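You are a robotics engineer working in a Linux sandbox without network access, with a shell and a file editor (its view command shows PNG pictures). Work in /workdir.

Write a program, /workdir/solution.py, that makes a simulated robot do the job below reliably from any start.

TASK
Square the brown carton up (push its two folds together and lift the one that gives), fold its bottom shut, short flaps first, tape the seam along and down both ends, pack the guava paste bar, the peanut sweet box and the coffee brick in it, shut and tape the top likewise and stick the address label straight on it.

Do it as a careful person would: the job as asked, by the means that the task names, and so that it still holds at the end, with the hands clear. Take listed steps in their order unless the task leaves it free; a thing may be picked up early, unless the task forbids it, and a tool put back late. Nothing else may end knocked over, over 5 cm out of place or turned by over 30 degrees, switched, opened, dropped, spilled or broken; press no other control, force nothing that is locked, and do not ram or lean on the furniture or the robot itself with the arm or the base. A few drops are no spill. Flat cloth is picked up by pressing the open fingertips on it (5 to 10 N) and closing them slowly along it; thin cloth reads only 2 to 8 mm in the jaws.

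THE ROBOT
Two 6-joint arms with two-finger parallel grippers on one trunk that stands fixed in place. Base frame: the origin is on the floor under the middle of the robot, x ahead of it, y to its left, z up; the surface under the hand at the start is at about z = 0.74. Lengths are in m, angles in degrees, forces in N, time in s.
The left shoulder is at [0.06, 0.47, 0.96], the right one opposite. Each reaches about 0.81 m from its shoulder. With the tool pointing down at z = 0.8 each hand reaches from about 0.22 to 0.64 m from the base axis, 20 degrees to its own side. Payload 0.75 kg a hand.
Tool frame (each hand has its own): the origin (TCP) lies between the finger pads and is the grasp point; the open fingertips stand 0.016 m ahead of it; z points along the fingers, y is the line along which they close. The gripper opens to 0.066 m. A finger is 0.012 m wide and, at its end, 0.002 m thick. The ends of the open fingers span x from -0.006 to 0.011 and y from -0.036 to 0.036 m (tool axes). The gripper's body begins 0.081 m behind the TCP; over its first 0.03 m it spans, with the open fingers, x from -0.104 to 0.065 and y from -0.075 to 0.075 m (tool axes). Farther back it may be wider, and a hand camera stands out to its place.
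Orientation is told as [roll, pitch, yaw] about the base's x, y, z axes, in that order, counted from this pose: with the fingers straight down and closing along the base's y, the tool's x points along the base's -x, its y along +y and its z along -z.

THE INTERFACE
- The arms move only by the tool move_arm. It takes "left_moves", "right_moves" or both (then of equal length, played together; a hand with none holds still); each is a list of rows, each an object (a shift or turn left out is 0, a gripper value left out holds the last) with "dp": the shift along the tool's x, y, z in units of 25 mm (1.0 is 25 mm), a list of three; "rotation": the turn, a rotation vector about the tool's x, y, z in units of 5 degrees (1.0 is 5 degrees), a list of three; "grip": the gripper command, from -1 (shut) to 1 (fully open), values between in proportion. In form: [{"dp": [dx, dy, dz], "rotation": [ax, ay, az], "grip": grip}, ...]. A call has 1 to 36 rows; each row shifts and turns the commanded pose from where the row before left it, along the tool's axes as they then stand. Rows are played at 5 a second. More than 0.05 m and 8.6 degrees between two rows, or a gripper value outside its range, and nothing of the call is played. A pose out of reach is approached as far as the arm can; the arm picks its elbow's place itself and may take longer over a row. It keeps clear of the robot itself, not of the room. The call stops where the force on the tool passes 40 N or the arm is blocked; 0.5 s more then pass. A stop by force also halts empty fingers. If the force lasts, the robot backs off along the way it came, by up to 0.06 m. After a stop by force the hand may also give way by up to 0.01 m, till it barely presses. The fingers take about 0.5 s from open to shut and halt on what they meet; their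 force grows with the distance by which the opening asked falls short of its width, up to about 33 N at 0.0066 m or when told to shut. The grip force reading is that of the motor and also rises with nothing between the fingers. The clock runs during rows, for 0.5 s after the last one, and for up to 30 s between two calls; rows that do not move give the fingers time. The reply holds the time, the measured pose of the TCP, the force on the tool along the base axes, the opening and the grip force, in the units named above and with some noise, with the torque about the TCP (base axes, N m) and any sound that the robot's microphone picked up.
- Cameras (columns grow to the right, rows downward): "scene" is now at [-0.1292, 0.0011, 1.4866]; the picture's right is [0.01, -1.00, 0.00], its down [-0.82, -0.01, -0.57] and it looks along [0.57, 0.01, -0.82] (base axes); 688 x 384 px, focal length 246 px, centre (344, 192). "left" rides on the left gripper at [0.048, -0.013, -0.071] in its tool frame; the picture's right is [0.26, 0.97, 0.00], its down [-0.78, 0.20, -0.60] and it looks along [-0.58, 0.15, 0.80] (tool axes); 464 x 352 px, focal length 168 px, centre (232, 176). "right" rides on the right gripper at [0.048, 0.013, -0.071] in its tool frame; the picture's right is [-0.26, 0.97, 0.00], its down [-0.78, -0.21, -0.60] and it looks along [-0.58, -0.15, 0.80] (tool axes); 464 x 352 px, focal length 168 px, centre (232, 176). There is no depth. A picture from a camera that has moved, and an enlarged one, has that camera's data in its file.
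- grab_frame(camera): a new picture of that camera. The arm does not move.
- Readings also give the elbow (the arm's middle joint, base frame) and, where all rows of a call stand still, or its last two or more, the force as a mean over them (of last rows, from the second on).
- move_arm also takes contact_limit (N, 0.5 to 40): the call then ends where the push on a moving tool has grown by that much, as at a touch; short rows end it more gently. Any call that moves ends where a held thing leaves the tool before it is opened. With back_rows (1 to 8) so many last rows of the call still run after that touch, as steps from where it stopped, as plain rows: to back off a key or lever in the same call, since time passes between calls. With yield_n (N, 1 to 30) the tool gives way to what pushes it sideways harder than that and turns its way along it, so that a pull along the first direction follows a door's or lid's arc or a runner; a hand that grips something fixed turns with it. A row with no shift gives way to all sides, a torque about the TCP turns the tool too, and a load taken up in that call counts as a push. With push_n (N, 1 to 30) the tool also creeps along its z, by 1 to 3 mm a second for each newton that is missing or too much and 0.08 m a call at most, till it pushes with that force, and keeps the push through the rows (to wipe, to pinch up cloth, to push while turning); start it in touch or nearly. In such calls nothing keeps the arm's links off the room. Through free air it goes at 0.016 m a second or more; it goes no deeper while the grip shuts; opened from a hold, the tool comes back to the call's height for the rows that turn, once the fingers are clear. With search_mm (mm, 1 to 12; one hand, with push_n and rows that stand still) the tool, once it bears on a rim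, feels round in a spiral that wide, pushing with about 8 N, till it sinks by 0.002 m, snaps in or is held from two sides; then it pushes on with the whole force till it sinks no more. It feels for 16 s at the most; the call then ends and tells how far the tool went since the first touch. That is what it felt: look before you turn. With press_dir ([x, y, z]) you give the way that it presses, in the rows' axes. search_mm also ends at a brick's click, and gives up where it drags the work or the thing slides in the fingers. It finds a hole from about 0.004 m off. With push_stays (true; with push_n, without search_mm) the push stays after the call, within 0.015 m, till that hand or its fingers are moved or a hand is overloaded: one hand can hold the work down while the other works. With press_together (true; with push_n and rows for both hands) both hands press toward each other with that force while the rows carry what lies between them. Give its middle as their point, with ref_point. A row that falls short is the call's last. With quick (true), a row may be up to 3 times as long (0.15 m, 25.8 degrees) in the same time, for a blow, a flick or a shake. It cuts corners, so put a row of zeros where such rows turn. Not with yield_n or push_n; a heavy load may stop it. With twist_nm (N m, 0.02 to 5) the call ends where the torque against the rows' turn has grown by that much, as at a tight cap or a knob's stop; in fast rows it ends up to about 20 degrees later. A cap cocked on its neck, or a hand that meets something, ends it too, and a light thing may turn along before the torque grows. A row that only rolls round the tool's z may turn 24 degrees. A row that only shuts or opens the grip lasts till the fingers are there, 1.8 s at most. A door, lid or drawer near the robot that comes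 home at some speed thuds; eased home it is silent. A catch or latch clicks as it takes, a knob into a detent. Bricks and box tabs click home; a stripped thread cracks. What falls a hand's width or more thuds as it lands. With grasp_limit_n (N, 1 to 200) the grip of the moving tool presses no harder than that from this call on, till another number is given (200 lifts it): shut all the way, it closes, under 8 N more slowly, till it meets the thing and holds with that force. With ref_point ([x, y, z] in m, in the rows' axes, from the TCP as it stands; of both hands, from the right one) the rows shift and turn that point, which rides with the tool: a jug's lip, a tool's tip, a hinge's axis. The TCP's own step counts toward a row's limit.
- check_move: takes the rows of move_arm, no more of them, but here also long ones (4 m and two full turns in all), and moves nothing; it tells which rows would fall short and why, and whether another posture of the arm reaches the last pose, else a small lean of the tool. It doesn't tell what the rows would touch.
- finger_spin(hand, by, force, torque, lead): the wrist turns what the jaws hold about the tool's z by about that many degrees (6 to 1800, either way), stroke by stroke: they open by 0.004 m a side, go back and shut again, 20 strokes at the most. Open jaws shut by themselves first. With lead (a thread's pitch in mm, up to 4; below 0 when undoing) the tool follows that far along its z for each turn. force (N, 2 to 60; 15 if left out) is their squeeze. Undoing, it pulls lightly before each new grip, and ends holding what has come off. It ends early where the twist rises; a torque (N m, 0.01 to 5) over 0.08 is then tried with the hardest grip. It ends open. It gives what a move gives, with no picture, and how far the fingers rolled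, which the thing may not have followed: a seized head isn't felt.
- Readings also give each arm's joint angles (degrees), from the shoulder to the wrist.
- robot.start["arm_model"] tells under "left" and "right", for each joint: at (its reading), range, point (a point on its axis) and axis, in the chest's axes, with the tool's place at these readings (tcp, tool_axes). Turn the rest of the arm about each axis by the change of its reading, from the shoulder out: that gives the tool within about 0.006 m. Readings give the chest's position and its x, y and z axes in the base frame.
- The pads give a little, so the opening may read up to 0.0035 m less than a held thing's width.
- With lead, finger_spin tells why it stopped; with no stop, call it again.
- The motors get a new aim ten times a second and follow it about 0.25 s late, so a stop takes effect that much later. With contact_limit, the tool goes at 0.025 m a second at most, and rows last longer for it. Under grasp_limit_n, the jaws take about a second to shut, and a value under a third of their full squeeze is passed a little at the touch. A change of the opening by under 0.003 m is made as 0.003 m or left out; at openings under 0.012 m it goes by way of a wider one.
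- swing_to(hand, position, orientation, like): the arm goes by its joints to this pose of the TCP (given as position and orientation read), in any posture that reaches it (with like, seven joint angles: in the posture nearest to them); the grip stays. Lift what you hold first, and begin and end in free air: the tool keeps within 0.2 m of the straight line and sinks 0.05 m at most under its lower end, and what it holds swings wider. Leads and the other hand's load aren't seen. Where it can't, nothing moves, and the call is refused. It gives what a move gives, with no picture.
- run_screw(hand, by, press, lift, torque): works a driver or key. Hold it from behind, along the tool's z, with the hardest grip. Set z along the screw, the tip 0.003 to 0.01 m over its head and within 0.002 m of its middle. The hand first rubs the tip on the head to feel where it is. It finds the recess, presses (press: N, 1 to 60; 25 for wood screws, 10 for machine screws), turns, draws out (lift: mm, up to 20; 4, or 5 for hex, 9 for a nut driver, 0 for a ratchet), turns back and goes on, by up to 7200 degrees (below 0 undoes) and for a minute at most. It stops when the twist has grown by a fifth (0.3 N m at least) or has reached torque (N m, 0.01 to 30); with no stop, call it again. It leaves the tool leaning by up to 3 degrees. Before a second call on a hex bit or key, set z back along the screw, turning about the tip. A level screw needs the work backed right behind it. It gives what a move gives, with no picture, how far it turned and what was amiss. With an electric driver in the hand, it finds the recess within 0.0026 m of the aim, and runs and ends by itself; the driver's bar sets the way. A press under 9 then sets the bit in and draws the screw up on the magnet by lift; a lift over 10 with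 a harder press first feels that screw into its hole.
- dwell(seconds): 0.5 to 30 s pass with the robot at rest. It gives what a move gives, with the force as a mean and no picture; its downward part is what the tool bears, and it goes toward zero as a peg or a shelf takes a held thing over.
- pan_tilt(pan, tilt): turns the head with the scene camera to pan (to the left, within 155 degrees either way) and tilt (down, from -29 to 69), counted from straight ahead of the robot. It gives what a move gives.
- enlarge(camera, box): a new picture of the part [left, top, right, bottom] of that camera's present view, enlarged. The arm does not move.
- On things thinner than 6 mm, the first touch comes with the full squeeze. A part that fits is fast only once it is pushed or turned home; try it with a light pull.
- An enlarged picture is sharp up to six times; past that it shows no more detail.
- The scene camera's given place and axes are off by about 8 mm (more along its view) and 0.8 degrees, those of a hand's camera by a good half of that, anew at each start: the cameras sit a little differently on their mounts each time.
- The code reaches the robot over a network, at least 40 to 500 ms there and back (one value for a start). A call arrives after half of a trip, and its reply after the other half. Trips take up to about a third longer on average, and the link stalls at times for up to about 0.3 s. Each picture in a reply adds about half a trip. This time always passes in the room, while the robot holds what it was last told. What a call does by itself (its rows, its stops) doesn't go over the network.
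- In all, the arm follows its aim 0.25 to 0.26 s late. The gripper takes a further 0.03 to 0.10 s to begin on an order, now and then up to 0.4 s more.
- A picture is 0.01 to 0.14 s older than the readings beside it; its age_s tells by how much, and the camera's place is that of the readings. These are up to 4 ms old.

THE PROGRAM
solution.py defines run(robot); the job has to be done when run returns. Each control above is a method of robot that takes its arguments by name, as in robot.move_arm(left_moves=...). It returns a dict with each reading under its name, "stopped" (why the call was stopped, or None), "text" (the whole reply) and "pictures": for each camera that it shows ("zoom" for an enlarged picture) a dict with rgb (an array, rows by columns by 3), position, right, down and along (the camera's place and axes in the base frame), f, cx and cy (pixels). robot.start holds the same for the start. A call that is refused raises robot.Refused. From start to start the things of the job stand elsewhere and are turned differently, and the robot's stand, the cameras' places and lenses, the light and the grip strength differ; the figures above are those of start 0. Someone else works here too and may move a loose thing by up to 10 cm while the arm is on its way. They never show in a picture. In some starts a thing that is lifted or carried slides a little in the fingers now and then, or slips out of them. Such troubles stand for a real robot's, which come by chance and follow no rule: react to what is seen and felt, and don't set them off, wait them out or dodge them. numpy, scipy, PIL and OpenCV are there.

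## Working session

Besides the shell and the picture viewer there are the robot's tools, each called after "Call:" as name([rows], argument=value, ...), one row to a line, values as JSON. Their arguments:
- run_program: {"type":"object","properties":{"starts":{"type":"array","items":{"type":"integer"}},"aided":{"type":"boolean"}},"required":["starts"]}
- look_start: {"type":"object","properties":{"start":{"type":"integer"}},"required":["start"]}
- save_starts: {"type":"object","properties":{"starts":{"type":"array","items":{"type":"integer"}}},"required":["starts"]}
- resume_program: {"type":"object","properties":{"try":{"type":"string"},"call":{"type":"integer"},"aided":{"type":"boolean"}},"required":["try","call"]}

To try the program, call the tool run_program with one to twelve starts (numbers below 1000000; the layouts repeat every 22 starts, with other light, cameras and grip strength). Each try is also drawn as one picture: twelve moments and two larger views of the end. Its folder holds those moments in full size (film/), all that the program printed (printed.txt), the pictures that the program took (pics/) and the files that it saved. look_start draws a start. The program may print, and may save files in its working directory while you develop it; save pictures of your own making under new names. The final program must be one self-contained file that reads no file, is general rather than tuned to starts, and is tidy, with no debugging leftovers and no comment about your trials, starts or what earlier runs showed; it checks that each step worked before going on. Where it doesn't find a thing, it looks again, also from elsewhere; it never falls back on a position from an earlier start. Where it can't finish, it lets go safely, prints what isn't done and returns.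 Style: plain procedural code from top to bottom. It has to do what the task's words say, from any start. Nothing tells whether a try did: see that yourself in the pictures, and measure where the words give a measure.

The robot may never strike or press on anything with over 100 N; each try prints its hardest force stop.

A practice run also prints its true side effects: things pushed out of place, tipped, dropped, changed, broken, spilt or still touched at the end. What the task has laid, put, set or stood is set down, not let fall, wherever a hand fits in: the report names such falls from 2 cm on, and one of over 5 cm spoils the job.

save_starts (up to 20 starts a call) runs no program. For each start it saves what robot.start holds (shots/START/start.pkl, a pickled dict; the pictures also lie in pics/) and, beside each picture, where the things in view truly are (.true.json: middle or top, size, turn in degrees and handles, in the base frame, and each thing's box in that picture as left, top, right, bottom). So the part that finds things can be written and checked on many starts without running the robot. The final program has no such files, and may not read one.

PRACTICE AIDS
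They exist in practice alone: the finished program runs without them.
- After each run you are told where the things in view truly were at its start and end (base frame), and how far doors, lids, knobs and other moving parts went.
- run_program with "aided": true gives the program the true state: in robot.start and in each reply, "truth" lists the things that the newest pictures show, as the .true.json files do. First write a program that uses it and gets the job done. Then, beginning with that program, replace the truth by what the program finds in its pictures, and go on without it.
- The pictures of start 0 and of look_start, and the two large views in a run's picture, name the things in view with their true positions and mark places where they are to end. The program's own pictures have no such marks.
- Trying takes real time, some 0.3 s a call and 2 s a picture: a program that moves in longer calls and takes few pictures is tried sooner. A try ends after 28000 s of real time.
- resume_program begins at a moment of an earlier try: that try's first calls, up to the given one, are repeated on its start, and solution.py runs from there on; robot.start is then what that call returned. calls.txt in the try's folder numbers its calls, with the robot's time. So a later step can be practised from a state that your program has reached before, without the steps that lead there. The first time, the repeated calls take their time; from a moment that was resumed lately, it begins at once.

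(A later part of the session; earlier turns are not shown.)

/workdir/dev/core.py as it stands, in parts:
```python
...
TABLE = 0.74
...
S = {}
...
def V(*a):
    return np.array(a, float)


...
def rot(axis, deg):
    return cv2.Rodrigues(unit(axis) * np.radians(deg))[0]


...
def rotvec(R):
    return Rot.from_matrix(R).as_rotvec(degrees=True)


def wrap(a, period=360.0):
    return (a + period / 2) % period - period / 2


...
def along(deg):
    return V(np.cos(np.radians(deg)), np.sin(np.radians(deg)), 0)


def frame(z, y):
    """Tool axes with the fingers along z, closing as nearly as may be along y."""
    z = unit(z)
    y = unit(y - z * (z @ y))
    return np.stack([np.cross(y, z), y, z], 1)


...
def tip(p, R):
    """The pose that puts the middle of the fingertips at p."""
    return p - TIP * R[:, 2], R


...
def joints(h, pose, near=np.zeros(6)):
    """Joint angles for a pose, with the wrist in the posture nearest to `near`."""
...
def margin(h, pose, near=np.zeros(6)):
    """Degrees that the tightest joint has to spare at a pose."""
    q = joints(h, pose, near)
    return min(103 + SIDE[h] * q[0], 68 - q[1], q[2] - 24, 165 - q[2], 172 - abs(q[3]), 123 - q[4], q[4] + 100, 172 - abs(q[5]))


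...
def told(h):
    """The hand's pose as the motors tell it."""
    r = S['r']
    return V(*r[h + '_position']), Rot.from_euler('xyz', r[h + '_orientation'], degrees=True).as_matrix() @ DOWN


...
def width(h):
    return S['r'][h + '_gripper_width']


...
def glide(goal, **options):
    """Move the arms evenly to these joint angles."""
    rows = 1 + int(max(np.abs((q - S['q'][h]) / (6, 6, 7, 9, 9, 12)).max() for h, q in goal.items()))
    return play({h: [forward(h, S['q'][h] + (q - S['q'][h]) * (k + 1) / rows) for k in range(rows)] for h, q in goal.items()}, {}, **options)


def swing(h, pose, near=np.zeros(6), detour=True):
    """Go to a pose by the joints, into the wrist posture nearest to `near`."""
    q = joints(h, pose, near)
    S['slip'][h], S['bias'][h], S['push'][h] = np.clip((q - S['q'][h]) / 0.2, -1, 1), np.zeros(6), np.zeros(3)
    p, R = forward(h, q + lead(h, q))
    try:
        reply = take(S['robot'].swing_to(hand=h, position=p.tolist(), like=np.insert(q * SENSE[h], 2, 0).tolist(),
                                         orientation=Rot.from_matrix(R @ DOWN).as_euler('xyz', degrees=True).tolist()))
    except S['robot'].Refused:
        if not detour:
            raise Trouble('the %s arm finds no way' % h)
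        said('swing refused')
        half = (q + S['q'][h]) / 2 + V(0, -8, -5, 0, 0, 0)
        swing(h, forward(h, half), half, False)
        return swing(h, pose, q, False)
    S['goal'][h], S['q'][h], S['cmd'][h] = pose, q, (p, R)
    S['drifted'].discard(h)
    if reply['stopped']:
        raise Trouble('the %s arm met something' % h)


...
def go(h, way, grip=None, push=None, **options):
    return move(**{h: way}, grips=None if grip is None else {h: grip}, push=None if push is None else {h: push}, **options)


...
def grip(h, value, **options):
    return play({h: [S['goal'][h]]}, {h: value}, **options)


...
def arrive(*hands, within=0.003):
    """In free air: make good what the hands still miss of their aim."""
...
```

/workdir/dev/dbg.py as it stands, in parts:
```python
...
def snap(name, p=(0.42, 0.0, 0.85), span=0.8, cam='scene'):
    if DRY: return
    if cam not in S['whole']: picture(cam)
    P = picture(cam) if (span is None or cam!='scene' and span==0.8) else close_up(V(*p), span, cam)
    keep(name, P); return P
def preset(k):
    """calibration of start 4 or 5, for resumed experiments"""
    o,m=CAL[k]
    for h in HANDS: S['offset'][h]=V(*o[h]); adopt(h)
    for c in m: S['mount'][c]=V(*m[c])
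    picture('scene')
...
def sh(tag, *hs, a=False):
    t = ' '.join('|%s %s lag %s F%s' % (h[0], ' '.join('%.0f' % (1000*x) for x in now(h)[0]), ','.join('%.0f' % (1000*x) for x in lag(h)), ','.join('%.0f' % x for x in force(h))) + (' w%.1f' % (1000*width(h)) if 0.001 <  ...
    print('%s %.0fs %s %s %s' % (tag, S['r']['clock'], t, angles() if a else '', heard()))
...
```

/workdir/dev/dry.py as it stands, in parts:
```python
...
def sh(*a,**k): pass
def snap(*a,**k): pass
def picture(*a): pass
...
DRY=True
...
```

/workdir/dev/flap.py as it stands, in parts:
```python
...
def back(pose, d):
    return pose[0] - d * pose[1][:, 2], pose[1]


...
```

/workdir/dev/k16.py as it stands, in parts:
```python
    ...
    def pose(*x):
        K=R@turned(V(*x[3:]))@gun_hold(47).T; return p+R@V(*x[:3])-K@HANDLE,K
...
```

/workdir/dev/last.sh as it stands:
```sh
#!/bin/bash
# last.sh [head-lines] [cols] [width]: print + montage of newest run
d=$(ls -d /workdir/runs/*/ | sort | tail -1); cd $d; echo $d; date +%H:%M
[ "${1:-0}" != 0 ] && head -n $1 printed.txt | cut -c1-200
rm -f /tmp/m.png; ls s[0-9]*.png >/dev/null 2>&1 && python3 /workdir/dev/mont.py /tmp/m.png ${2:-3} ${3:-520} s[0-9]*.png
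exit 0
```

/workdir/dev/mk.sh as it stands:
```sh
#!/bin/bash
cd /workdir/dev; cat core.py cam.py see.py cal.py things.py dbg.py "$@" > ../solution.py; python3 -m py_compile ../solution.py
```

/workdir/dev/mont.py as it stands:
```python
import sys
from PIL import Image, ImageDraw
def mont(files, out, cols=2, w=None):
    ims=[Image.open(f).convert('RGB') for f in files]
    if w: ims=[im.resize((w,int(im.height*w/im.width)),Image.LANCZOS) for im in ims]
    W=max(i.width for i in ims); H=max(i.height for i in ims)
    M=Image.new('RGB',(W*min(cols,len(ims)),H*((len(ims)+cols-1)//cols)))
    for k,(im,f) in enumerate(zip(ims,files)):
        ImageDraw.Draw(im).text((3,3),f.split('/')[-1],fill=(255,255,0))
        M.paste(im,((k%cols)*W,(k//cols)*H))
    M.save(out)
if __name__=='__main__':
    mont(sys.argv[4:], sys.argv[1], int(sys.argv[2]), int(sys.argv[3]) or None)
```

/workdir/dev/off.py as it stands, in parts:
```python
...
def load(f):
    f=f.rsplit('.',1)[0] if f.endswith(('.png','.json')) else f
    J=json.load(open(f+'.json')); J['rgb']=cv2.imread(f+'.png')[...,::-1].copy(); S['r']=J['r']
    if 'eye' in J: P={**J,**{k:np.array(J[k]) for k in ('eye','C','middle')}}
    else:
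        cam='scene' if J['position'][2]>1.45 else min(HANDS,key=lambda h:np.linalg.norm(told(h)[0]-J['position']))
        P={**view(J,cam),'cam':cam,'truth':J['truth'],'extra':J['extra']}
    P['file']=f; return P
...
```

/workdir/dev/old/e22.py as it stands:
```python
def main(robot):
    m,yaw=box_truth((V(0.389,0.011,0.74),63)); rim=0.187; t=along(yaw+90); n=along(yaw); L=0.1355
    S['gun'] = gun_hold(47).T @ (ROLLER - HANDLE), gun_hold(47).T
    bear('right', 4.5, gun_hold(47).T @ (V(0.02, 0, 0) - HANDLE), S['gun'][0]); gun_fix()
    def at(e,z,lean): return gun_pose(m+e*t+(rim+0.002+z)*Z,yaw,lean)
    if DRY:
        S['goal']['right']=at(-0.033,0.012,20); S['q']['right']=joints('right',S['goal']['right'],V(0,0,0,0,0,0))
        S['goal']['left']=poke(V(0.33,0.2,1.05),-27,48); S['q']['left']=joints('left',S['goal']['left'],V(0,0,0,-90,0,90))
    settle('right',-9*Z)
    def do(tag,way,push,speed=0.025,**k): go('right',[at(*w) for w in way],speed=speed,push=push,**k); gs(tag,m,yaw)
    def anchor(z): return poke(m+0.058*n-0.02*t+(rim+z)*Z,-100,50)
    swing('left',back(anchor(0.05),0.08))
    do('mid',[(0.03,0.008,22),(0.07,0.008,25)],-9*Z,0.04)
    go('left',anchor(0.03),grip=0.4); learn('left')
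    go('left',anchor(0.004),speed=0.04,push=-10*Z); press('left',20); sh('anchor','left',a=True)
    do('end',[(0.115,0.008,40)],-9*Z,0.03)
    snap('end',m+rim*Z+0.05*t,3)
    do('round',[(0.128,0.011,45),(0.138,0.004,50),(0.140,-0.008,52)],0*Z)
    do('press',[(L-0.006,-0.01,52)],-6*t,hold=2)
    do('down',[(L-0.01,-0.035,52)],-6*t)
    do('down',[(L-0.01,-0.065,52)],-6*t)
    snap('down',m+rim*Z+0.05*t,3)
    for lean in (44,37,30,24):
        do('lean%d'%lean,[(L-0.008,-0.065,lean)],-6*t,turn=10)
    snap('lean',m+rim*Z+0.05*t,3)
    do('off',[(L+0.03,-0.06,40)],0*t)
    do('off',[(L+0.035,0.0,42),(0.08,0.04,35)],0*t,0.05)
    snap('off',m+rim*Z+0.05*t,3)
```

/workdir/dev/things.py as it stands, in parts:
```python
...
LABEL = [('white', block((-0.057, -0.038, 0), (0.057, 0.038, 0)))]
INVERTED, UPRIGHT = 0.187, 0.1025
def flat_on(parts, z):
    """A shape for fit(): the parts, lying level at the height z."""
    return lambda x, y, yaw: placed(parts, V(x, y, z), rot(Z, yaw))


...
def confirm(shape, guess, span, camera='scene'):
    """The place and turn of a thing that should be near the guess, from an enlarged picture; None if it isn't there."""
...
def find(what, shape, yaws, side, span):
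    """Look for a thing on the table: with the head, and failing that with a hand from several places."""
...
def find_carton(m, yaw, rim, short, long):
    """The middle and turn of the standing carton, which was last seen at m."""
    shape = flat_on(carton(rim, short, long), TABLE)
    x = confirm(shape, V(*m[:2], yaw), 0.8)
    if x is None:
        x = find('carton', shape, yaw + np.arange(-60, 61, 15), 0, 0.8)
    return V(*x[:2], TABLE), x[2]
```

View /workdir/runs/091_start5/pics/007_zoom.png

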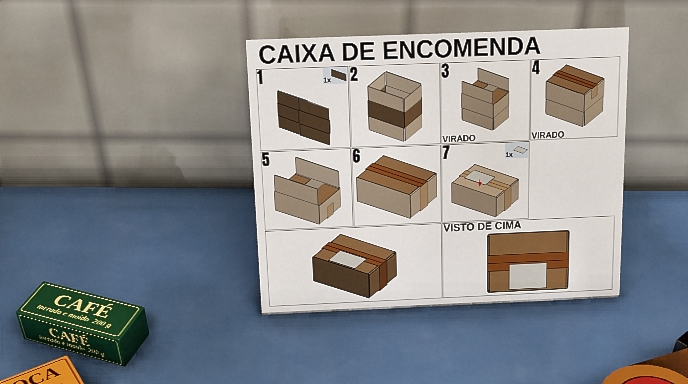

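Call:
resume_program(try="092_start5", call=527, aided=true)

```text
start 5: the program ran to its end; ended at 836 s after 4 calls; force stops 0; side effects: yd guava broken; picture: runs/093_start5/film.png
truly, at the start (base frame, m): brown carton middle [0.386, 0.149, 0.742], turned -90.0 degrees; guava paste bar middle [0.328, 0.419, 0.759], turned 126.0 degrees; brown carton inside top [0.342, 0.149, 0.828], turned -90.0 degrees; peanut sweet box middle [0.555, 0.333, 0.759], turned -58.0 degrees; coffee brick middle [0.679, 0.294, 0.761], turned -110.0 degrees; address label middle [0.41, -0.486, 0.815], turned -89.0 degrees; brown carton left wall middle [0.386, 0.184, 0.749], turned to 2.0 degrees (shut 90.0, open 0.0); brown carton left top flap middle [0.476, 0.185, 0.749], turned to 0.0 degrees (shut 90.0, open 0.0); brown carton left bottom flap middle [0.296, 0.184, 0.749], turned to 0.0 degrees (shut 90.0, open 0.0); brown carton back bottom flap middle [0.293, -0.021, 0.752], turned to 0.0 degrees (shut 90.0, open 0.0); brown carton front top flap middle [0.48, 0.149, 0.742], turned to 0.0 degrees (shut 90.0, open 0.0); brown carton back wall middle [0.387, -0.021, 0.752], turned to 178.0 degrees (shut 90.0, open 0.0); brown carton front bottom flap middle [0.293, 0.148, 0.742], turned to 0.0 degrees (shut 90.0, open 0.0); brown carton back top flap middle [0.481, -0.02, 0.752], turned to 0.0 degrees (shut 90.0, open 0.0)
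truly, at the end (base frame, m): brown carton middle [0.45, 0.039, 0.792], turned -25.0 degrees; address label middle [0.41, -0.486, 0.815], turned -89.0 degrees; label feeder middle [0.436, -0.485, 0.777], turned -89.0 degrees; red tape gun middle [0.508, -0.307, 0.769], turned -3.0 degrees
truly, parts that move: brown carton left wall turns from 90 (shut) to 0 (open) degrees: 2 at the start, 2 to 90 on the way, 90 at the end; brown carton left top flap turns from 90 (shut) to 0 (open) degrees: 0 at the start, 0 to 90 on the way, 90 at the end; brown carton left bottom flap turns from 90 (shut) to 0 (open) degrees: 0 at the start, 0 to 0 on the way, 0 at the end; brown carton back bottom flap turns from 90 (shut) to 0 (open) degrees: 0 at the start, 0 to 0 on the way, 0 at the end; brown carton front top flap turns from 90 (shut) to 0 (open) degrees: 0 at the start, 0 to 90.3 on the way, 90.3 at the end; brown carton back wall turns from 90 (shut) to 0 (open) degrees: 178 at the start, 90 to 178 on the way, 90 at the end; brown carton front bottom flap turns from 90 (shut) to 0 (open) degrees: 0 at the start, 0 to 0 on the way, 0 at the end; brown carton back top flap turns from 90 (shut) to 0 (open) degrees: 0 at the start, 0 to 90.2 on the way, 90.1 at the end
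   confirm scene [ 0.417 -0.484  1.852] 0.98 1.0
solution.py:31: RuntimeWarning: invalid value encountered in divide
  return np.asarray(v, float) / np.linalg.norm(v)
ABORT ValueError('cannot convert float NaN to integer') [('main', 742), ('look_from', 736)]
```

```bash
cd /workdir/dev && ./last.sh 0 3 620
```

```text
/workdir/runs/093_start5/
06:41
```

View /tmp/m.png

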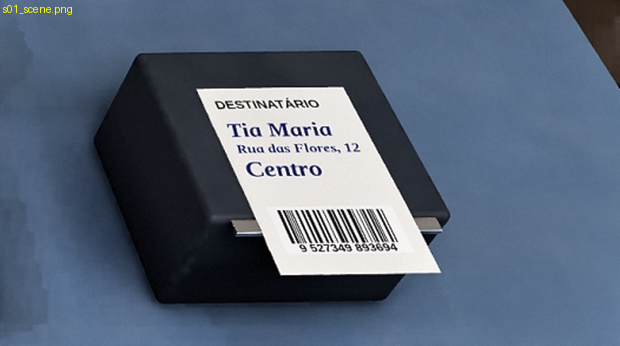

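```bash
cd /workdir/dev && cat > k21.py <<'EOF'
exec(open('off.py').read())
def label_pose(end, yaw, slant, skew, flipped):
    R=frame(X,Z*flipped)
    return tip(end+0.016*along(yaw), rot(Z,yaw)@rot(Y,slant)@rot(Z,skew)@R)
L=[]
for s in range(20):
    for cam in ('scene','right'):
        tr=json.load(open(f'../shots/{s}/pics/000_{cam}.true.json')); tr=tr if isinstance(tr,list) else tr['things']
        T={t['name']:t for t in tr}
        if 'address label' in T:
            t=T['address label']; L.append((s,V(*t['centre']),t['yaw']+90)); g=T.get('red tape gun'); print(s,t['centre'],t['yaw']+90,g and (g['centre'],g['yaw'])); break
for slant in (20,35):
  for skew in (-45,-20,0,20,45):
    for fl in (1,-1):
        out=[]
        for s,c,y in L:
            y=wrap(y,180); pose=label_pose(c-0.057*along(y),y,slant,skew,fl)
            best=max((min(margin('right',(pose[0]-d*pose[1][:,2],pose[1]),n) for d in (0,0.03)),i) for i,n in enumerate((np.zeros(6),V(0,0,0,90,0,0),V(0,0,0,-90,0,0))))
            out.append(round(best[0]))
        print(slant,skew,fl,out)
EOF
python3 k21.py
```

```text
0 [0.525, -0.43, 0.815] 0.0 ([0.449, -0.276, 0.769], 2.0)
1 [0.575, -0.48, 0.815] 0.0 None
2 [0.424, -0.438, 0.815] -27.0 ([0.434, -0.256, 0.769], -5.0)
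3 [0.487, -0.466, 0.815] 5.0 ([0.556, -0.304, 0.769], 4.0)
4 [0.525, -0.43, 0.815] 0.0 ([0.449, -0.276, 0.769], 2.0)
5 [0.41, -0.486, 0.815] 1.0 None
6 [0.533, -0.461, 0.815] 7.0 ([0.485, -0.266, 0.769], -11.0)
7 [0.484, -0.43, 0.815] 7.0 ([0.496, -0.256, 0.769], -5.0)
8 [0.508, -0.48, 0.815] 35.0 ([0.503, -0.261, 0.769], 1.0)
9 [0.45, -0.482, 0.815] 1.0 ([0.507, -0.276, 0.769], 10.0)
10 [0.601, -0.431, 0.815] 0.0 ([0.383, -0.267, 0.769], -6.0)
11 [0.635, -0.432, 0.815] -11.0 ([0.427, -0.281, 0.769], 2.0)
12 [0.481, -0.452, 0.815] 5.0 None
13 [0.525, -0.43, 0.815] 0.0 ([0.449, -0.276, 0.769], 2.0)
14 [0.456, -0.474, 0.815] 24.0 ([0.592, -0.272, 0.769], -6.0)
15 [0.525, -0.43, 0.815] 0.0 ([0.449, -0.276, 0.769], 2.0)
16 [0.487, -0.432, 0.815] 2.0 ([0.519, -0.255, 0.769], 5.0)
17 [0.654, -0.488, 0.815] -32.0 ([0.535, -0.296, 0.769], -8.0)
18 [0.548, -0.488, 0.815] -31.0 ([0.485, -0.306, 0.769], 6.0)
19 [0.608, -0.496, 0.815] 3.0 ([0.514, -0.317, 0.769], 12.0)
20 -45 1 [28, 26, 26, 28, 28, 18, 30, 30, 12, 24, 23, 14, 29, 28, 8, 28, 30, 0, 17, 25]
20 -45 -1 [28, 26, 26, 28, 28, 18, 30, 30, 12, 24, 23, 14, 29, 28, 8, 28, 30, 0, 17, 25]
20 -20 1 [22, 28, 31, 10, 22, -2, 17, 11, 16, 5, 32, 26, 10, 22, 2, 22, 15, 18, 29, 32]
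20 -20 -1 [22, 28, 31, 10, 22, -2, 17, 11, 16, 5, 32, 26, 10, 22, 2, 22, 15, 18, 29, 32]
20 0 1 [14, 23, 14, 6, 14, -7, 15, 5, 30, -1, 28, 31, 5, 14, 12, 14, 6, 26, 31, 30]
20 0 -1 [14, 23, 14, 6, 14, -7, 15, 5, 30, -1, 28, 31, 5, 14, 12, 14, 6, 26, 31, 30]
20 20 1 [17, 29, 0, 15, 17, 3, 24, 13, 29, 8, 32, 31, 13, 17, 28, 17, 11, 29, 20, 31]
20 20 -1 [17, 29, 0, 15, 17, 3, 24, 13, 29, 8, 32, 31, 13, 17, 28, 17, 11, 29, 20, 31]
20 45 1 [30, 26, 0, 30, 30, 24, 27, 30, 17, 29, 25, 25, 30, 30, 26, 30, 29, 26, 22, 21]
20 45 -1 [30, 26, 0, 30, 30, 24, 27, 30, 17, 29, 25, 25, 30, 30, 26, 30, 29, 26, 22, 21]
35 -45 1 [32, 31, 28, 30, 32, 18, 36, 32, 13, 25, 26, 17, 30, 32, 9, 32, 32, 2, 13, 29]
35 -45 -1 [33, 31, 31, 30, 33, 18, 36, 32, 13, 25, 26, 17, 30, 33, 9, 33, 36, 2, 21, 29]
35 -20 1 [26, 32, 30, 13, 26, -1, 21, 14, 17, 7, 38, 31, 13, 26, 3, 26, 17, 22, 35, 37]
35 -20 -1 [26, 32, 30, 13, 26, -1, 21, 14, 17, 7, 38, 31, 13, 26, 3, 26, 17, 22, 35, 37]
35 0 1 [18, 27, 13, 10, 18, -5, 19, 9, 31, 2, 33, 38, 8, 18, 13, 18, 10, 32, 33, 35]
35 0 -1 [18, 27, 13, 10, 18, -5, 19, 9, 31, 2, 33, 38, 8, 18, 13, 18, 10, 32, 33, 35]
35 20 1 [20, 33, 0, 18, 20, 4, 28, 16, 36, 10, 36, 38, 16, 20, 29, 20, 14, 35, 22, 37]
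35 20 -1 [20, 33, 0, 18, 20, 4, 28, 16, 34, 10, 36, 38, 16, 20, 29, 20, 14, 35, 22, 37]
35 45 1 [36, 30, 0, 36, 36, 24, 32, 35, 22, 30, 29, 30, 35, 36, 31, 36, 31, 31, 24, 25]
35 45 -1 [36, 30, 0, 31, 36, 24, 31, 33, 17, 30, 29, 30, 33, 36, 26, 36, 31, 31, 24, 25]
```

```bash
cd /workdir/dev && cat > label.py <<'EOF'


# ---------------------------------------------------------------- the label

LYING_LABEL = flat_on(LABEL, 0.815)


def label_pose(point, yaw, slant, skew, side=1):
    """The right hand's pose with its fingertips at that point of a label that slants down along the heading `yaw`."""
    return tip(point, rot(Z, yaw) @ rot(Y, slant) @ rot(Z, skew) @ frame(X, side * Z))
EOF
cat > e43.py <<'EOF'
def lab(tag,p,span=0.3):
    snap(tag,p,span); sh(tag,'right'); t=T['address label']; print('    ',{k:v for k,v in t.items() if k not in('name','at')},t['at']==S['r']['clock'],T['label feeder']['centre'])
def main(robot):
    preset(5)
    x=find('label',LYING_LABEL,range(-90,90,15),-1,0.5); c=V(x[0],x[1],0.815); yaw=x[2]
    def at(e,z,slant): return label_pose(c+(e-0.057)*along(yaw)+z*Z,yaw,slant,45,-1)
    print([ (joints('right',at(0.016,0,25),n).round(),margin('right',at(0.016,0,25),n)) for n in (np.zeros(6),V(0,0,0,90,0,0),V(0,0,0,-90,0,0))])
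    near=max((np.zeros(6),V(0,0,0,90,0,0),V(0,0,0,-90,0,0)),key=lambda n:margin('right',at(0.016,0,25),n))
    swing('right',back(at(0,0.03,25),0.06),near)
    go('right',back(at(0.016,0,25),0.05),grip=0,speed=0.05); arrive('right')
    P=snap('pre',cam='right'); y=confirm(LYING_LABEL,x,0.4,'right'); lab('pre',c)
    go('right',at(0.016,0,25),speed=0.04,hold=1); lab('round',c); snap('round',cam='right')
    grip('right',-1,grasp_limit_n=200); lab('shut',c); print(S['r']['right_grip_force'],width('right'))
    for e,z,s in ((0.018,0.015,28),(0.024,0.035,35),(0.035,0.06,45),(0.035,0.1,45)):
        go('right',at(e,z,s),speed=0.03); lab('lift',c+z*Z/2)
    go('right',at(0.035,0.17,40),speed=0.06); lab('free',c+0.13*Z); snap('free',cam='right')
EOF
./mk.sh flap.py label.py e43.py
```

```text
(no output)
```

Call:
resume_program(try="092_start5", call=527, aided=true)

```text
start 5: the program ran to its end; ended at 854 s after 25 calls; force stops 0; side effects: yd guava broken; yd label is still touched; picture: runs/094_start5/film.png
truly, at the start (base frame, m): brown carton middle [0.386, 0.149, 0.742], turned -90.0 degrees; guava paste bar middle [0.328, 0.419, 0.759], turned 126.0 degrees; brown carton inside top [0.342, 0.149, 0.828], turned -90.0 degrees; peanut sweet box middle [0.555, 0.333, 0.759], turned -58.0 degrees; coffee brick middle [0.679, 0.294, 0.761], turned -110.0 degrees; address label middle [0.41, -0.486, 0.815], turned -89.0 degrees; brown carton left wall middle [0.386, 0.184, 0.749], turned to 2.0 degrees (shut 90.0, open 0.0); brown carton left top flap middle [0.476, 0.185, 0.749], turned to 0.0 degrees (shut 90.0, open 0.0); brown carton left bottom flap middle [0.296, 0.184, 0.749], turned to 0.0 degrees (shut 90.0, open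 0.0); brown carton back bottom flap middle [0.293, -0.021, 0.752], turned to 0.0 degrees (shut 90.0, open 0.0); brown carton front top flap middle [0.48, 0.149, 0.742], turned to 0.0 degrees (shut 90.0, open 0.0); brown carton back wall middle [0.387, -0.021, 0.752], turned to 178.0 degrees (shut 90.0, open 0.0); brown carton front bottom flap middle [0.293, 0.148, 0.742], turned to 0.0 degrees (shut 90.0, open 0.0); brown carton back top flap middle [0.481, -0.02, 0.752], turned to 0.0 degrees (shut 90.0, open 0.0)
truly, at the end (base frame, m): address label middle [0.41, -0.485, 0.916], turned -88.0 degrees; label feeder middle [0.436, -0.485, 0.777], turned -89.0 degrees; red tape gun middle [0.508, -0.307, 0.769], turned -3.0 degrees; brown carton back wall middle [0.376, -0.118, 0.792], turned to 90.0 degrees (shut 90.0, open 0.0); brown carton back top flap middle [0.395, -0.079, 0.843], turned to 90.1 degrees (shut 90.0, open 0.0)
truly, parts that move: brown carton left wall turns from 90 (shut) to 0 (open) degrees: 2 at the start, 2 to 2 on the way, 2 at the end; brown carton left top flap turns from 90 (shut) to 0 (open) degrees: 0 at the start, 0 to 0 on the way, 0 at the end; brown carton left bottom flap turns from 90 (shut) to 0 (open) degrees: 0 at the start, 0 to 0 on the way, 0 at the end; brown carton back bottom flap turns from 90 (shut) to 0 (open) degrees: 0 at the start, 0 to 0 on the way, 0 at the end; brown carton front top flap turns from 90 (shut) to 0 (open) degrees: 0 at the start, 0 to 0 on the way, 0 at the end; brown carton back wall turns from 90 (shut) to 0 (open) degrees: 178 at the start, 90 to 178 on the way, 90 at the end; brown carton front bottom flap turns from 90 (shut) to 0 (open) degrees: 0 at the start, 0 to 0 on the way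, 0 at the end; brown carton back top flap turns from 90 (shut) to 0 (open) degrees: 0 at the start, 0 to 90.1 on the way, 90.1 at the end
   confirm scene [ 0.417 -0.484  1.895] 0.98 1.0
[(array([-43.,  33., 140.,  85.,  73., 115.]), np.float64(25.30364920352406)), (array([-43.,  33., 140.,  85.,  73., 115.]), np.float64(25.30364920352406)), (array([-43.,  33., 140., -95., -73., -65.]), np.float64(25.30364920352406))]
   confirm right [ 0.426 -0.464  1.291] 1.0 0.99
pre 842s |r 337 -533 835 lag -1,1,-0 F1,-1,0 w32.7  
     {'centre': [0.41, -0.486, 0.815], 'size': [0.076, 0.114, 0.0], 'yaw': -89.0, 'tilt': 0, 'foot_top_z': [0.814, 0.816]} True [0.436, -0.485, 0.777]
round 844s |r 363 -492 822 lag 4,-4,-2 F0,-1,3 w32.7  
     {'centre': [0.41, -0.486, 0.815], 'size': [0.076, 0.114, 0.0], 'yaw': -89.0, 'tilt': 0, 'foot_top_z': [0.814, 0.816]} True [0.436, -0.485, 0.777]
shut 846s |r 364 -492 828 lag 3,-4,-8 F-1,-2,17  
     {'centre': [0.411, -0.486, 0.822], 'size': [0.076, 0.114, 0.0], 'yaw': -89.0, 'tilt': 0, 'foot_top_z': [0.815, 0.829]} True [0.436, -0.485, 0.777]
33.2 0.0003
lift 847s |r 365 -492 839 lag 4,-5,-4 F3,-3,-7  
     {'centre': [0.41, -0.485, 0.828], 'size': [0.076, 0.114, 0.0], 'yaw': -89.0, 'tilt': 11, 'foot_top_z': [0.815, 0.841]} True [0.436, -0.485, 0.777]
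lift 848s |r 372 -493 860 lag 3,-3,-4 F-1,1,-5  
     {'centre': [0.415, -0.486, 0.839], 'size': [0.076, 0.114, 0.0], 'yaw': -89.0, 'tilt': 24, 'foot_top_z': [0.815, 0.862]} True [0.436, -0.485, 0.777]
lift 850s |r 383 -492 884 lag 5,-3,-1 F0,-1,-5  
     {'centre': [0.419, -0.487, 0.851], 'size': [0.076, 0.114, 0.0], 'yaw': -89.0, 'tilt': 39, 'foot_top_z': [0.815, 0.887]} True [0.436, -0.485, 0.777]
lift 852s |r 383 -490 922 lag 5,-5,0 F2,-0,-5  
     {'centre': [0.409, -0.485, 0.88], 'size': [0.076, 0.114, 0.0], 'yaw': -89.0, 'tilt': 56, 'foot_top_z': [0.834, 0.925]} True [0.436, -0.485, 0.777]
  !reach right [ 0.3873 -0.4956  0.9805] [-37.  -2. 131.  67.  74. 175.]
[('right hand out of reach, approached as far as the arm can', 'row 4 (row 4: joint 6 at its end (1 is at the shoulder); short by 0.01 m and 0.0 degrees)')]
ABORT SystemExit('reach') [('main', 850), ('go', 301), ('move', 264), ('play', 235), ('said', 637)]
```

```bash
cd /workdir/dev && ./last.sh 0 4 470
```

```text
/workdir/runs/094_start5/
06:43
```

View /tmp/m.png

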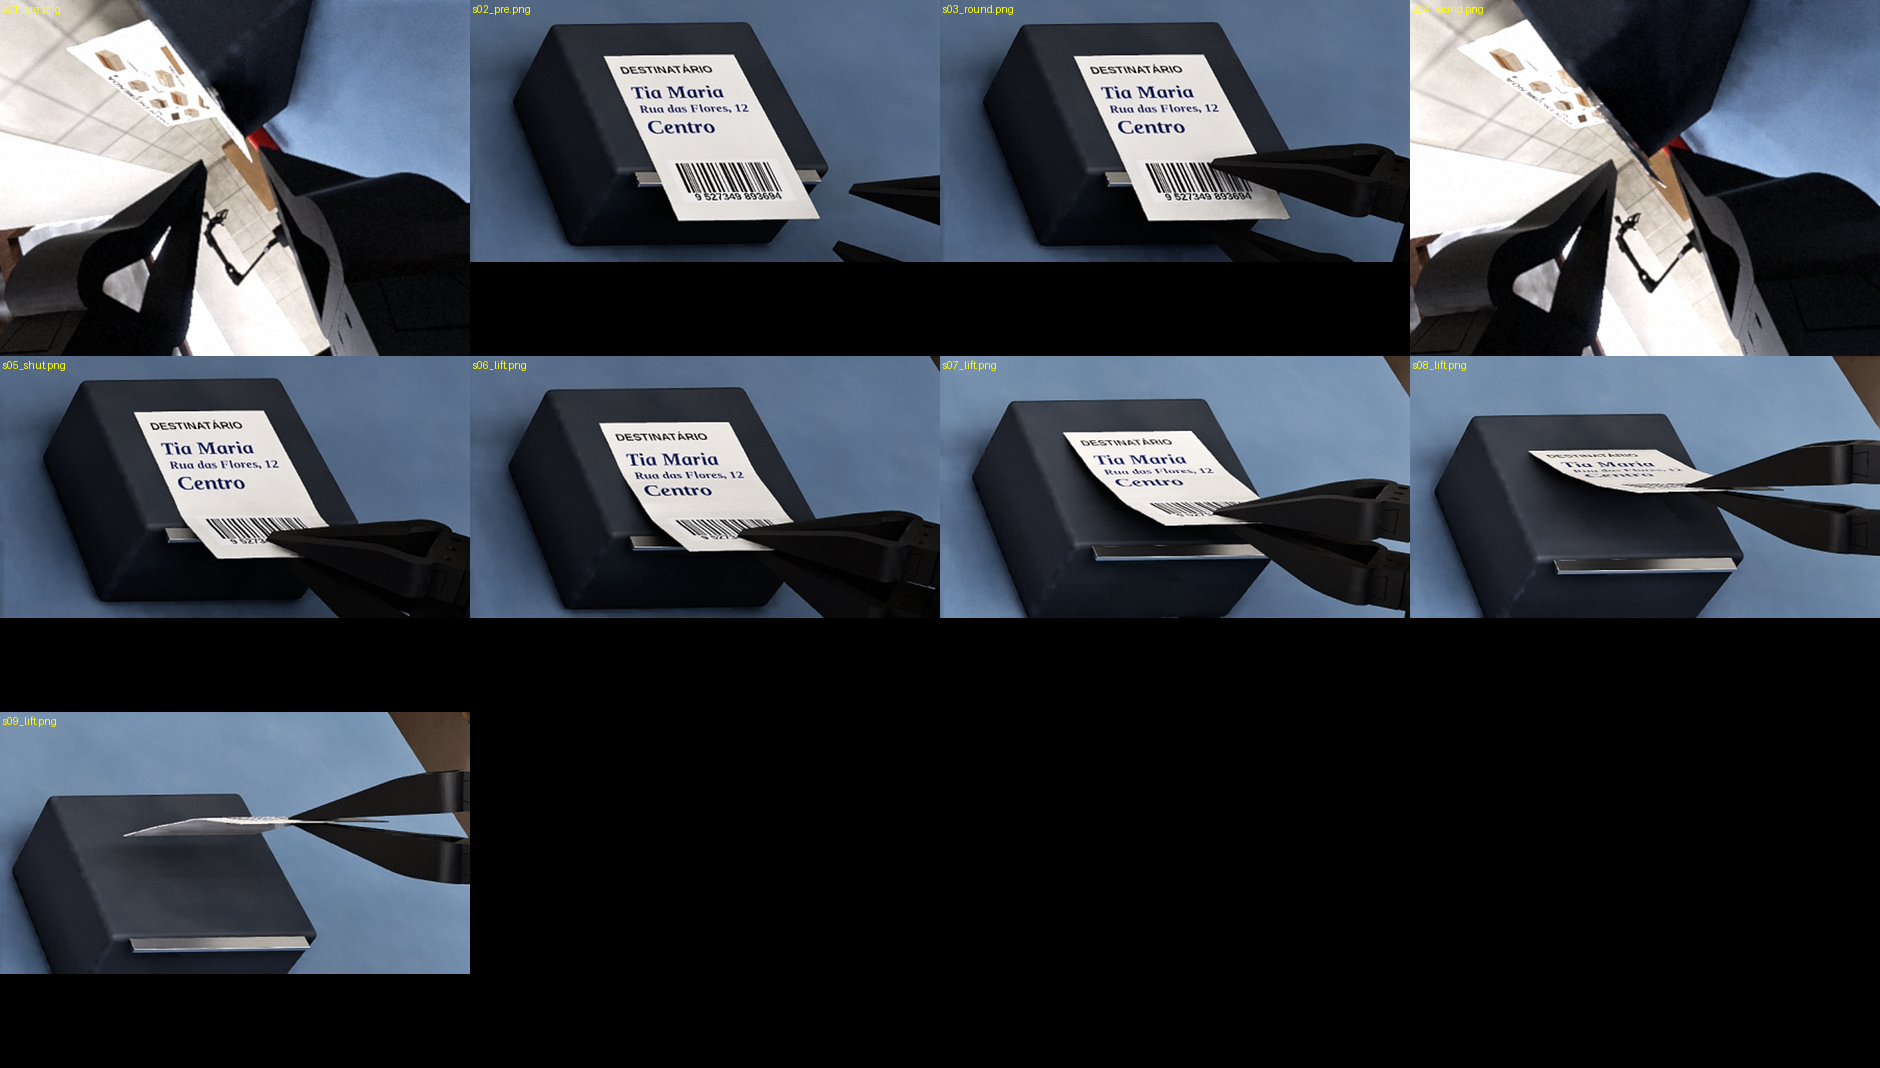

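```bash
cd /workdir/dev
cat > e44.py <<'EOF'
def lab(tag,p,span=0.35):
    if DRY: return
    snap(tag,p,span); sh(tag,'right'); t=T['address label']; print('    ',t['centre'],t['yaw']+90,t['tilt'],t['foot_top_z'],t['at']==S['r']['clock'])
def main(robot):
    if not DRY: preset(5)
    m,by=find_carton(V(0.418,-0.039,TABLE),65,UPRIGHT,90,90) if not DRY else (V(0.418,-0.039,TABLE),65)
    x=find('label',LYING_LABEL,range(-90,90,15),-1,0.5) if not DRY else V(0.417,-0.484,2); c=V(x[0],x[1],0.815); yaw=x[2]; skew=50
    def at(e,z,slant): return label_pose(c+(e-0.057)*along(yaw)-0.012*along(yaw+90)+z*Z,yaw,slant,skew)
    swing('right',back(at(0,0.03,18),0.06),V(0,0,0,90,0,0))
    go('right',back(at(0.013,0.004,18),0.05),grip=0.1,speed=0.05); arrive('right')
    go('right',at(0.013,0.004,18),speed=0.04,hold=1)
    grip('right',-1,grasp_limit_n=200); lab('shut',c)
    go('right',[at(*w) for w in ((0.015,0.02,22),(0.022,0.04,30),(0.033,0.065,40),(0.033,0.1,40))],speed=0.04)
    go('right',at(0.033,0.17,25),speed=0.08); lab('free',c+0.13*Z)
    yaw=by-90; c=m-0.044*along(by)+(UPRIGHT+0.002)*Z
    swing('right',at(0.03,0.13,25))
    go('right',at(0.03,0.09,25),speed=0.05); arrive('right'); lab('over',c+0.05*Z)
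    for a,s in ((48,30),(42,30),(36,28),(28,26),(20,24),(12,22),(6,22)):
        go('right',at(0.114-0.1*np.cos(np.radians(a)),0.1*np.sin(np.radians(a)),s),speed=0.03,hold=1); lab('a%d'%a,c+0.02*Z)
    grip('right',-0.4); lab('open',c)
    go('right',back(S['goal']['right'],0.02),speed=0.02); lab('back',c)
    go('right',back(S['goal']['right'],0.04),speed=0.02); lab('off',c)
EOF
sed -i 's/^def snap(\*a,\*\*k): pass/def snap(*a,**k): pass\ndef arrive(*a,**k): pass/' dry.py; ./mk.sh flap.py label.py e44.py; python3 dry.py 1
```

```text
swing right [-60.  30. 135.  64.  85. -62.] 30
main 844 r m=31 q=[-59  32 134  65  84 -63] q5min=82 dq4=1
main 845 r m=30 q=[-46  38 134  79  80 -68] q5min=80 dq4=1
main 846 r m=30 q=[-46  38 134  79  80 -68] q5min=80 dq4=0
main 847 r m=30 q=[-46  33 135  78  78 -61] q5min=74 dq4=2
main 848 r m=33 q=[-43   3 132  74  84 -26] q5min=78 dq4=1
swing right [ 67.  10. 126.  61. -44.  70.] 36
main 851 r m=36 q=[ 67  11 126  59 -45  72] q5min=45 dq4=2
main 853 r m=37 q=[ 66  16 127  53 -47  80] q5min=44 dq4=1
main 853 r m=38 q=[ 64  18 127  50 -45  86] q5min=44 dq4=0
main 853 r m=37 q=[ 66  20 127  50 -48  86] q5min=47 dq4=0
main 853 r m=36 q=[ 67  23 127  50 -52  87] q5min=50 dq4=0
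main 853 r m=34 q=[ 69  26 127  50 -56  88] q5min=53 dq4=0
main 853 r m=33 q=[ 70  30 126  50 -59  89] q5min=57 dq4=0
main 853 r m=33 q=[ 70  32 126  49 -60  90] q5min=60 dq4=0
main 854 r m=33 q=[ 70  32 126  49 -60  90] q5min=60 dq4=0
main 855 r m=30 q=[ 73  30 129  52 -62  90] q5min=61 dq4=0
main 856 r m=25 q=[ 78  26 135  57 -65  91] q5min=62 dq4=1
```

Call:
resume_program(try="092_start5", call=527, aided=true)

```text
start 5: the program ran to its end; ended at 852 s after 17 calls; force stops 0; side effects: yd guava broken; yd label is still touched; picture: runs/095_start5/film.png
truly, at the start (base frame, m): brown carton middle [0.386, 0.149, 0.742], turned -90.0 degrees; guava paste bar middle [0.328, 0.419, 0.759], turned 126.0 degrees; brown carton inside top [0.342, 0.149, 0.828], turned -90.0 degrees; peanut sweet box middle [0.555, 0.333, 0.759], turned -58.0 degrees; coffee brick middle [0.679, 0.294, 0.761], turned -110.0 degrees; address label middle [0.41, -0.486, 0.815], turned -89.0 degrees; brown carton left wall middle [0.386, 0.184, 0.749], turned to 2.0 degrees (shut 90.0, open 0.0); brown carton left top flap middle [0.476, 0.185, 0.749], turned to 0.0 degrees (shut 90.0, open 0.0); brown carton left bottom flap middle [0.296, 0.184, 0.749], turned to 0.0 degrees (shut 90.0, open 0.0); brown carton back bottom flap middle [0.293, -0.021, 0.752], turned to 0.0 degrees (shut 90.0, open 0.0); brown carton front top flap middle [0.48, 0.149, 0.742], turned to 0.0 degrees (shut 90.0, open 0.0); brown carton back wall middle [0.387, -0.021, 0.752], turned to 178.0 degrees (shut 90.0, open 0.0); brown carton front bottom flap middle [0.293, 0.148, 0.742], turned to 0.0 degrees (shut 90.0, open 0.0); brown carton back top flap middle [0.481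, -0.02, 0.752], turned to 0.0 degrees (shut 90.0, open 0.0)
truly, at the end (base frame, m): address label middle [0.523, -0.325, 0.936], turned -103.0 degrees; red tape gun middle [0.508, -0.307, 0.769], turned -3.0 degrees; label feeder middle [0.436, -0.485, 0.777], turned -89.0 degrees; brown carton right top flap middle [0.485, -0.073, 0.839], turned to 90.0 degrees (shut 90.0, open 0.0); brown carton back top flap middle [0.395, -0.079, 0.843], turned to 90.1 degrees (shut 90.0, open 0.0); brown carton back wall middle [0.376, -0.118, 0.792], turned to 90.0 degrees (shut 90.0, open 0.0); brown carton right wall middle [0.524, -0.092, 0.792], turned to 90.0 degrees (shut 90.0, open 0.0); brown carton front top flap middle [0.432, 0.0, 0.843], turned to 90.3 degrees (shut 90.0, open 0.0); brown carton left top flap middle [0.342, -0.006, 0.839], turned to 90.0 degrees (shut 90.0, open 0.0); brown carton left wall middle [0.303, 0.012, 0.792], turned to 90.0 degrees (shut 90.0, open 0.0); leaflet middle [0.828, -0.103, 0.873], turned -85.0 degrees
truly, parts that move: brown carton left wall turns from 90 (shut) to 0 (open) degrees: 2 at the start, 2 to 90 on the way, 90 at the end; brown carton left top flap turns from 90 (shut) to 0 (open) degrees: 0 at the start, 0 to 90 on the way, 90 at the end; brown carton left bottom flap turns from 90 (shut) to 0 (open) degrees: 0 at the start, 0 to 0 on the way, 0 at the end; brown carton back bottom flap turns from 90 (shut) to 0 (open) degrees: 0 at the start, 0 to 0 on the way, 0 at the end; brown carton front top flap turns from 90 (shut) to 0 (open) degrees: 0 at the start, 0 to 90.3 on the way, 90.3 at the end; brown carton back wall turns from 90 (shut) to 0 (open) degrees: 178 at the start, 90 to 178 on the way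, 90 at the end; brown carton front bottom flap turns from 90 (shut) to 0 (open) degrees: 0 at the start, 0 to 0 on the way, 0 at the end; brown carton back top flap turns from 90 (shut) to 0 (open) degrees: 0 at the start, 0 to 90.1 on the way, 90.1 at the end
   confirm scene [ 0.418 -0.039 66.538] 0.76 0.96
   confirm scene [ 0.417 -0.484  1.849] 0.98 1.0
shut 844s |r 360 -505 825 lag 5,-4,-3 F1,-1,9  
     [0.41, -0.486, 0.82] 1.0 0 [0.815, 0.825] True
free 850s |r 378 -505 985 lag 7,-3,4 F4,-4,-3  
     [0.419, -0.487, 0.952] 1.0 38 [0.919, 0.985] True
  stop: swing refused
ABORT Trouble('the right arm finds no way') [('main', 850), ('swing', 287), ('swing', 283)]
```

```bash
cd /workdir/dev && ./last.sh 0 4 470
```

```text
/workdir/runs/095_start5/
06:45
```

View /tmp/m.png

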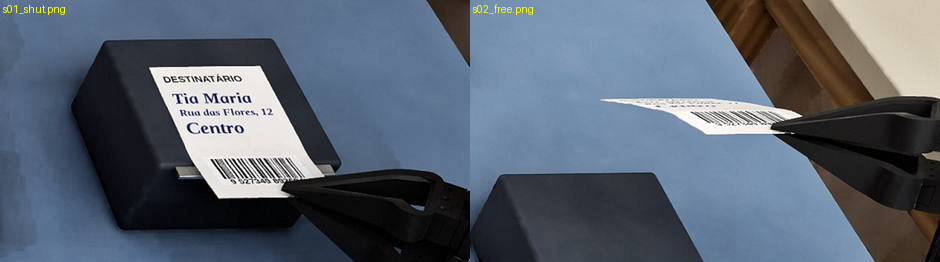

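```bash
cd /workdir/dev && tail -5 ../runs/095_start5/calls.txt; cat > e45.py <<'EOF'
def main(robot):
    preset(5)
    m,by=V(0.418,-0.039,TABLE),66; yaw=by-90; c=m-0.044*along(by)+(UPRIGHT+0.002)*Z
    def check(tag,pose):
        p,R=told('right'); 
        r=robot.check_move(right_moves=[{'dp':(R.T@(pose[0]-p)/0.025).tolist(),'rotation':(rotvec(R.T@pose[1])/5).tolist()}])
        print(tag,pose[0],joints('right',pose,S['q']['right']).round(),r['text'][:330])
    for skew in (35,50,65,80):
      for z in (0.13,0.01):
        check((skew,z),label_pose(c+(0.02-0.057)*along(yaw)-0.012*along(yaw+90)+z*Z,yaw,25,skew))
    print(S['q']['right'])
EOF
./mk.sh flap.py label.py e45.py
```

```text
538 844.5 s enlarge
539 848.2 s move_arm
540 849.8 s move_arm
541 849.8 s enlarge
542 852.1 s swing_to
```

Call:
resume_program(try="095_start5", call=542, aided=true)

```text
start 5: the program ran to its end; ended at 853 s after 9 calls; force stops 0; side effects: yd guava broken; yd label is still touched; picture: runs/096_start5/film.png
truly, at the start (base frame, m): brown carton middle [0.386, 0.149, 0.742], turned -90.0 degrees; guava paste bar middle [0.328, 0.419, 0.759], turned 126.0 degrees; brown carton inside top [0.342, 0.149, 0.828], turned -90.0 degrees; peanut sweet box middle [0.555, 0.333, 0.759], turned -58.0 degrees; coffee brick middle [0.679, 0.294, 0.761], turned -110.0 degrees; address label middle [0.41, -0.486, 0.815], turned -89.0 degrees; brown carton left wall middle [0.386, 0.184, 0.749], turned to 2.0 degrees (shut 90.0, open 0.0); brown carton left top flap middle [0.476, 0.185, 0.749], turned to 0.0 degrees (shut 90.0, open 0.0); brown carton left bottom flap middle [0.296, 0.184, 0.749], turned to 0.0 degrees (shut 90.0, open 0.0); brown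 carton back bottom flap middle [0.293, -0.021, 0.752], turned to 0.0 degrees (shut 90.0, open 0.0); brown carton front top flap middle [0.48, 0.149, 0.742], turned to 0.0 degrees (shut 90.0, open 0.0); brown carton back wall middle [0.387, -0.021, 0.752], turned to 178.0 degrees (shut 90.0, open 0.0); brown carton front bottom flap middle [0.293, 0.148, 0.742], turned to 0.0 degrees (shut 90.0, open 0.0); brown carton back top flap middle [0.481, -0.02, 0.752], turned to 0.0 degrees (shut 90.0, open 0.0)
truly, at the end (base frame, m): address label middle [0.524, -0.325, 0.937], turned -103.0 degrees; red tape gun middle [0.508, -0.307, 0.769], turned -3.0 degrees; label feeder middle [0.436, -0.485, 0.777], turned -89.0 degrees; brown carton right top flap middle [0.485, -0.073, 0.839], turned to 90.0 degrees (shut 90.0, open 0.0); brown carton back top flap middle [0.395, -0.079, 0.843], turned to 90.1 degrees (shut 90.0, open 0.0); brown carton back wall middle [0.376, -0.118, 0.792], turned to 90.0 degrees (shut 90.0, open 0.0); brown carton right wall middle [0.524, -0.092, 0.792], turned to 90.0 degrees (shut 90.0, open 0.0); brown carton front top flap middle [0.432, 0.0, 0.843], turned to 90.3 degrees (shut 90.0, open 0.0); brown carton left top flap middle [0.342, -0.006, 0.839], turned to 90.0 degrees (shut 90.0, open 0.0); brown carton left wall middle [0.303, 0.012, 0.792], turned to 90.0 degrees (shut 90.0, open 0.0); leaflet middle [0.828, -0.103, 0.873], turned -85.0 degrees
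truly, parts that move: brown carton left wall turns from 90 (shut) to 0 (open) degrees: 2 at the start, 2 to 90 on the way, 90 at the end; brown carton left top flap turns from 90 (shut) to 0 (open) degrees: 0 at the start, 0 to 90 on the way, 90 at the end; brown carton left bottom flap turns from 90 (shut) to 0 (open) degrees: 0 at the start, 0 to 0 on the way, 0 at the end; brown carton back bottom flap turns from 90 (shut) to 0 (open) degrees: 0 at the start, 0 to 0 on the way, 0 at the end; brown carton front top flap turns from 90 (shut) to 0 (open) degrees: 0 at the start, 0 to 90.3 on the way, 90.3 at the end; brown carton back wall turns from 90 (shut) to 0 (open) degrees: 178 at the start, 90 to 178 on the way, 90 at the end; brown carton front bottom flap turns from 90 (shut) to 0 (open) degrees: 0 at the start, 0 to 0 on the way, 0 at the end; brown carton back top flap turns from 90 (shut) to 0 (open) degrees: 0 at the start, 0 to 90.1 on the way, 90.1 at the end
(35, 0.13) [ 0.3473 -0.0786  0.9799] [ 73.  14. 115.  88. -54.  49.] right hand would fall short: row 1 (row 1: the arm can't take that pose from this posture; short by 0.198 m and 24.0 degrees; another posture of the arm reaches the last pose)
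(35, 0.01) [ 0.3473 -0.0786  0.8599] [ 73.  31. 118.  74. -57.  73.] right hand would fall short: row 1 (row 1: joint 4 at its end (1 is at the shoulder); short by 0.211 m and 23.0 degrees; another posture of the arm reaches the last pose)
(50, 0.13) [ 0.3483 -0.0823  0.9787] [ 68.   9. 126.  61. -44.  70.] right hand would fall short: row 1 (row 1: joint 4 at its end (1 is at the shoulder); short by 0.161 m and 17.0 degrees; another posture of the arm reaches the last pose)
(50, 0.01) [ 0.3483 -0.0823  0.8587] [ 68.  30. 127.  46. -57.  93.] right hand would fall short: row 1 (row 1: joint 4 at its end (1 is at the shoulder); short by 0.18 m and 18.0 degrees; another posture of the arm reaches the last pose)
(65, 0.13) [ 0.3503 -0.0855  0.9773] [ 60.   8. 133.  24. -43.  98.] right hand would fall short: row 1 (row 1: joint 4 at its end (1 is at the shoulder); short by 0.104 m and 12.0 degrees; another posture of the arm reaches the last pose)
(65, 0.01) [ 0.3503 -0.0855  0.8573] [ 60.  32. 133.  18. -65. 108.] right hand would fall short: row 1 (row 1: joint 4 at its end (1 is at the shoulder); short by 0.118 m and 12.0 degrees; another posture of the arm reaches the last pose)
(80, 0.13) [ 0.353  -0.0881  0.9756] [ 49.  12. 135.  -9. -53. 120.] every row is in reach
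(80, 0.01) [ 0.353  -0.0881  0.8556] [ 49.  37. 133.  -8. -75. 116.] every row is in reach
[ 11.7051  -1.9899 123.7503  64.5385  20.5531  24.579 ]
```

```bash
cd /workdir/dev && sed -i "s/except S\['robot'\].Refused:/except S['robot'].Refused as refusal:/; s/said('swing refused')/said('swing refused %s %s %s' % (refusal, S['q'][h].round(), q.round()))/" core.py && python3 - <<'EOF'
s=open('e44.py').read()
s=s.replace("V(0,0,0,90,0,0))","V(0,0,0,-90,0,90))").replace("swing('right',at(0.03,0.13,25))","glide({'right':joints('right',at(0.03,0.13,25),V(0,0,0,50,0,90))})").replace("go('right',back(at(0.013,0.004,18),0.05)","go('right',back(at(0.013,0.006,18),0.05)").replace("at(0.013,0.004,18),speed=0.04","at(0.013,0.006,18),speed=0.04")
open('e44.py','w').write(s)
EOF
./mk.sh flap.py label.py e44.py; python3 dry.py 1 | head -9
```

```text
swing right [ -60.   30.  135. -116.  -85.  118.] 15
main 844 r m=16 q=[ -59   32  134 -115  -84  117] q5min=83 dq4=1
main 845 r m=18 q=[ -55   36  133 -110  -82  114] q5min=80 dq4=1
main 846 r m=20 q=[ -46   38  134 -101  -80  112] q5min=80 dq4=0
main 847 r m=11 q=[ -40   12  130 -112  -76  161] q5min=74 dq4=2
main 848 r m=12 q=[ -41   10  131 -111  -78  160] q5min=78 dq4=1
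glide 270 r m=18 q=[-37   4 131 -97 -82 150] q5min=44 dq4=9
main 851 r m=36 q=[ 67  11 126  59 -45  72] q5min=45 dq4=2
main 853 r m=37 q=[ 66  16 127  53 -47  80] q5min=44 dq4=1
```

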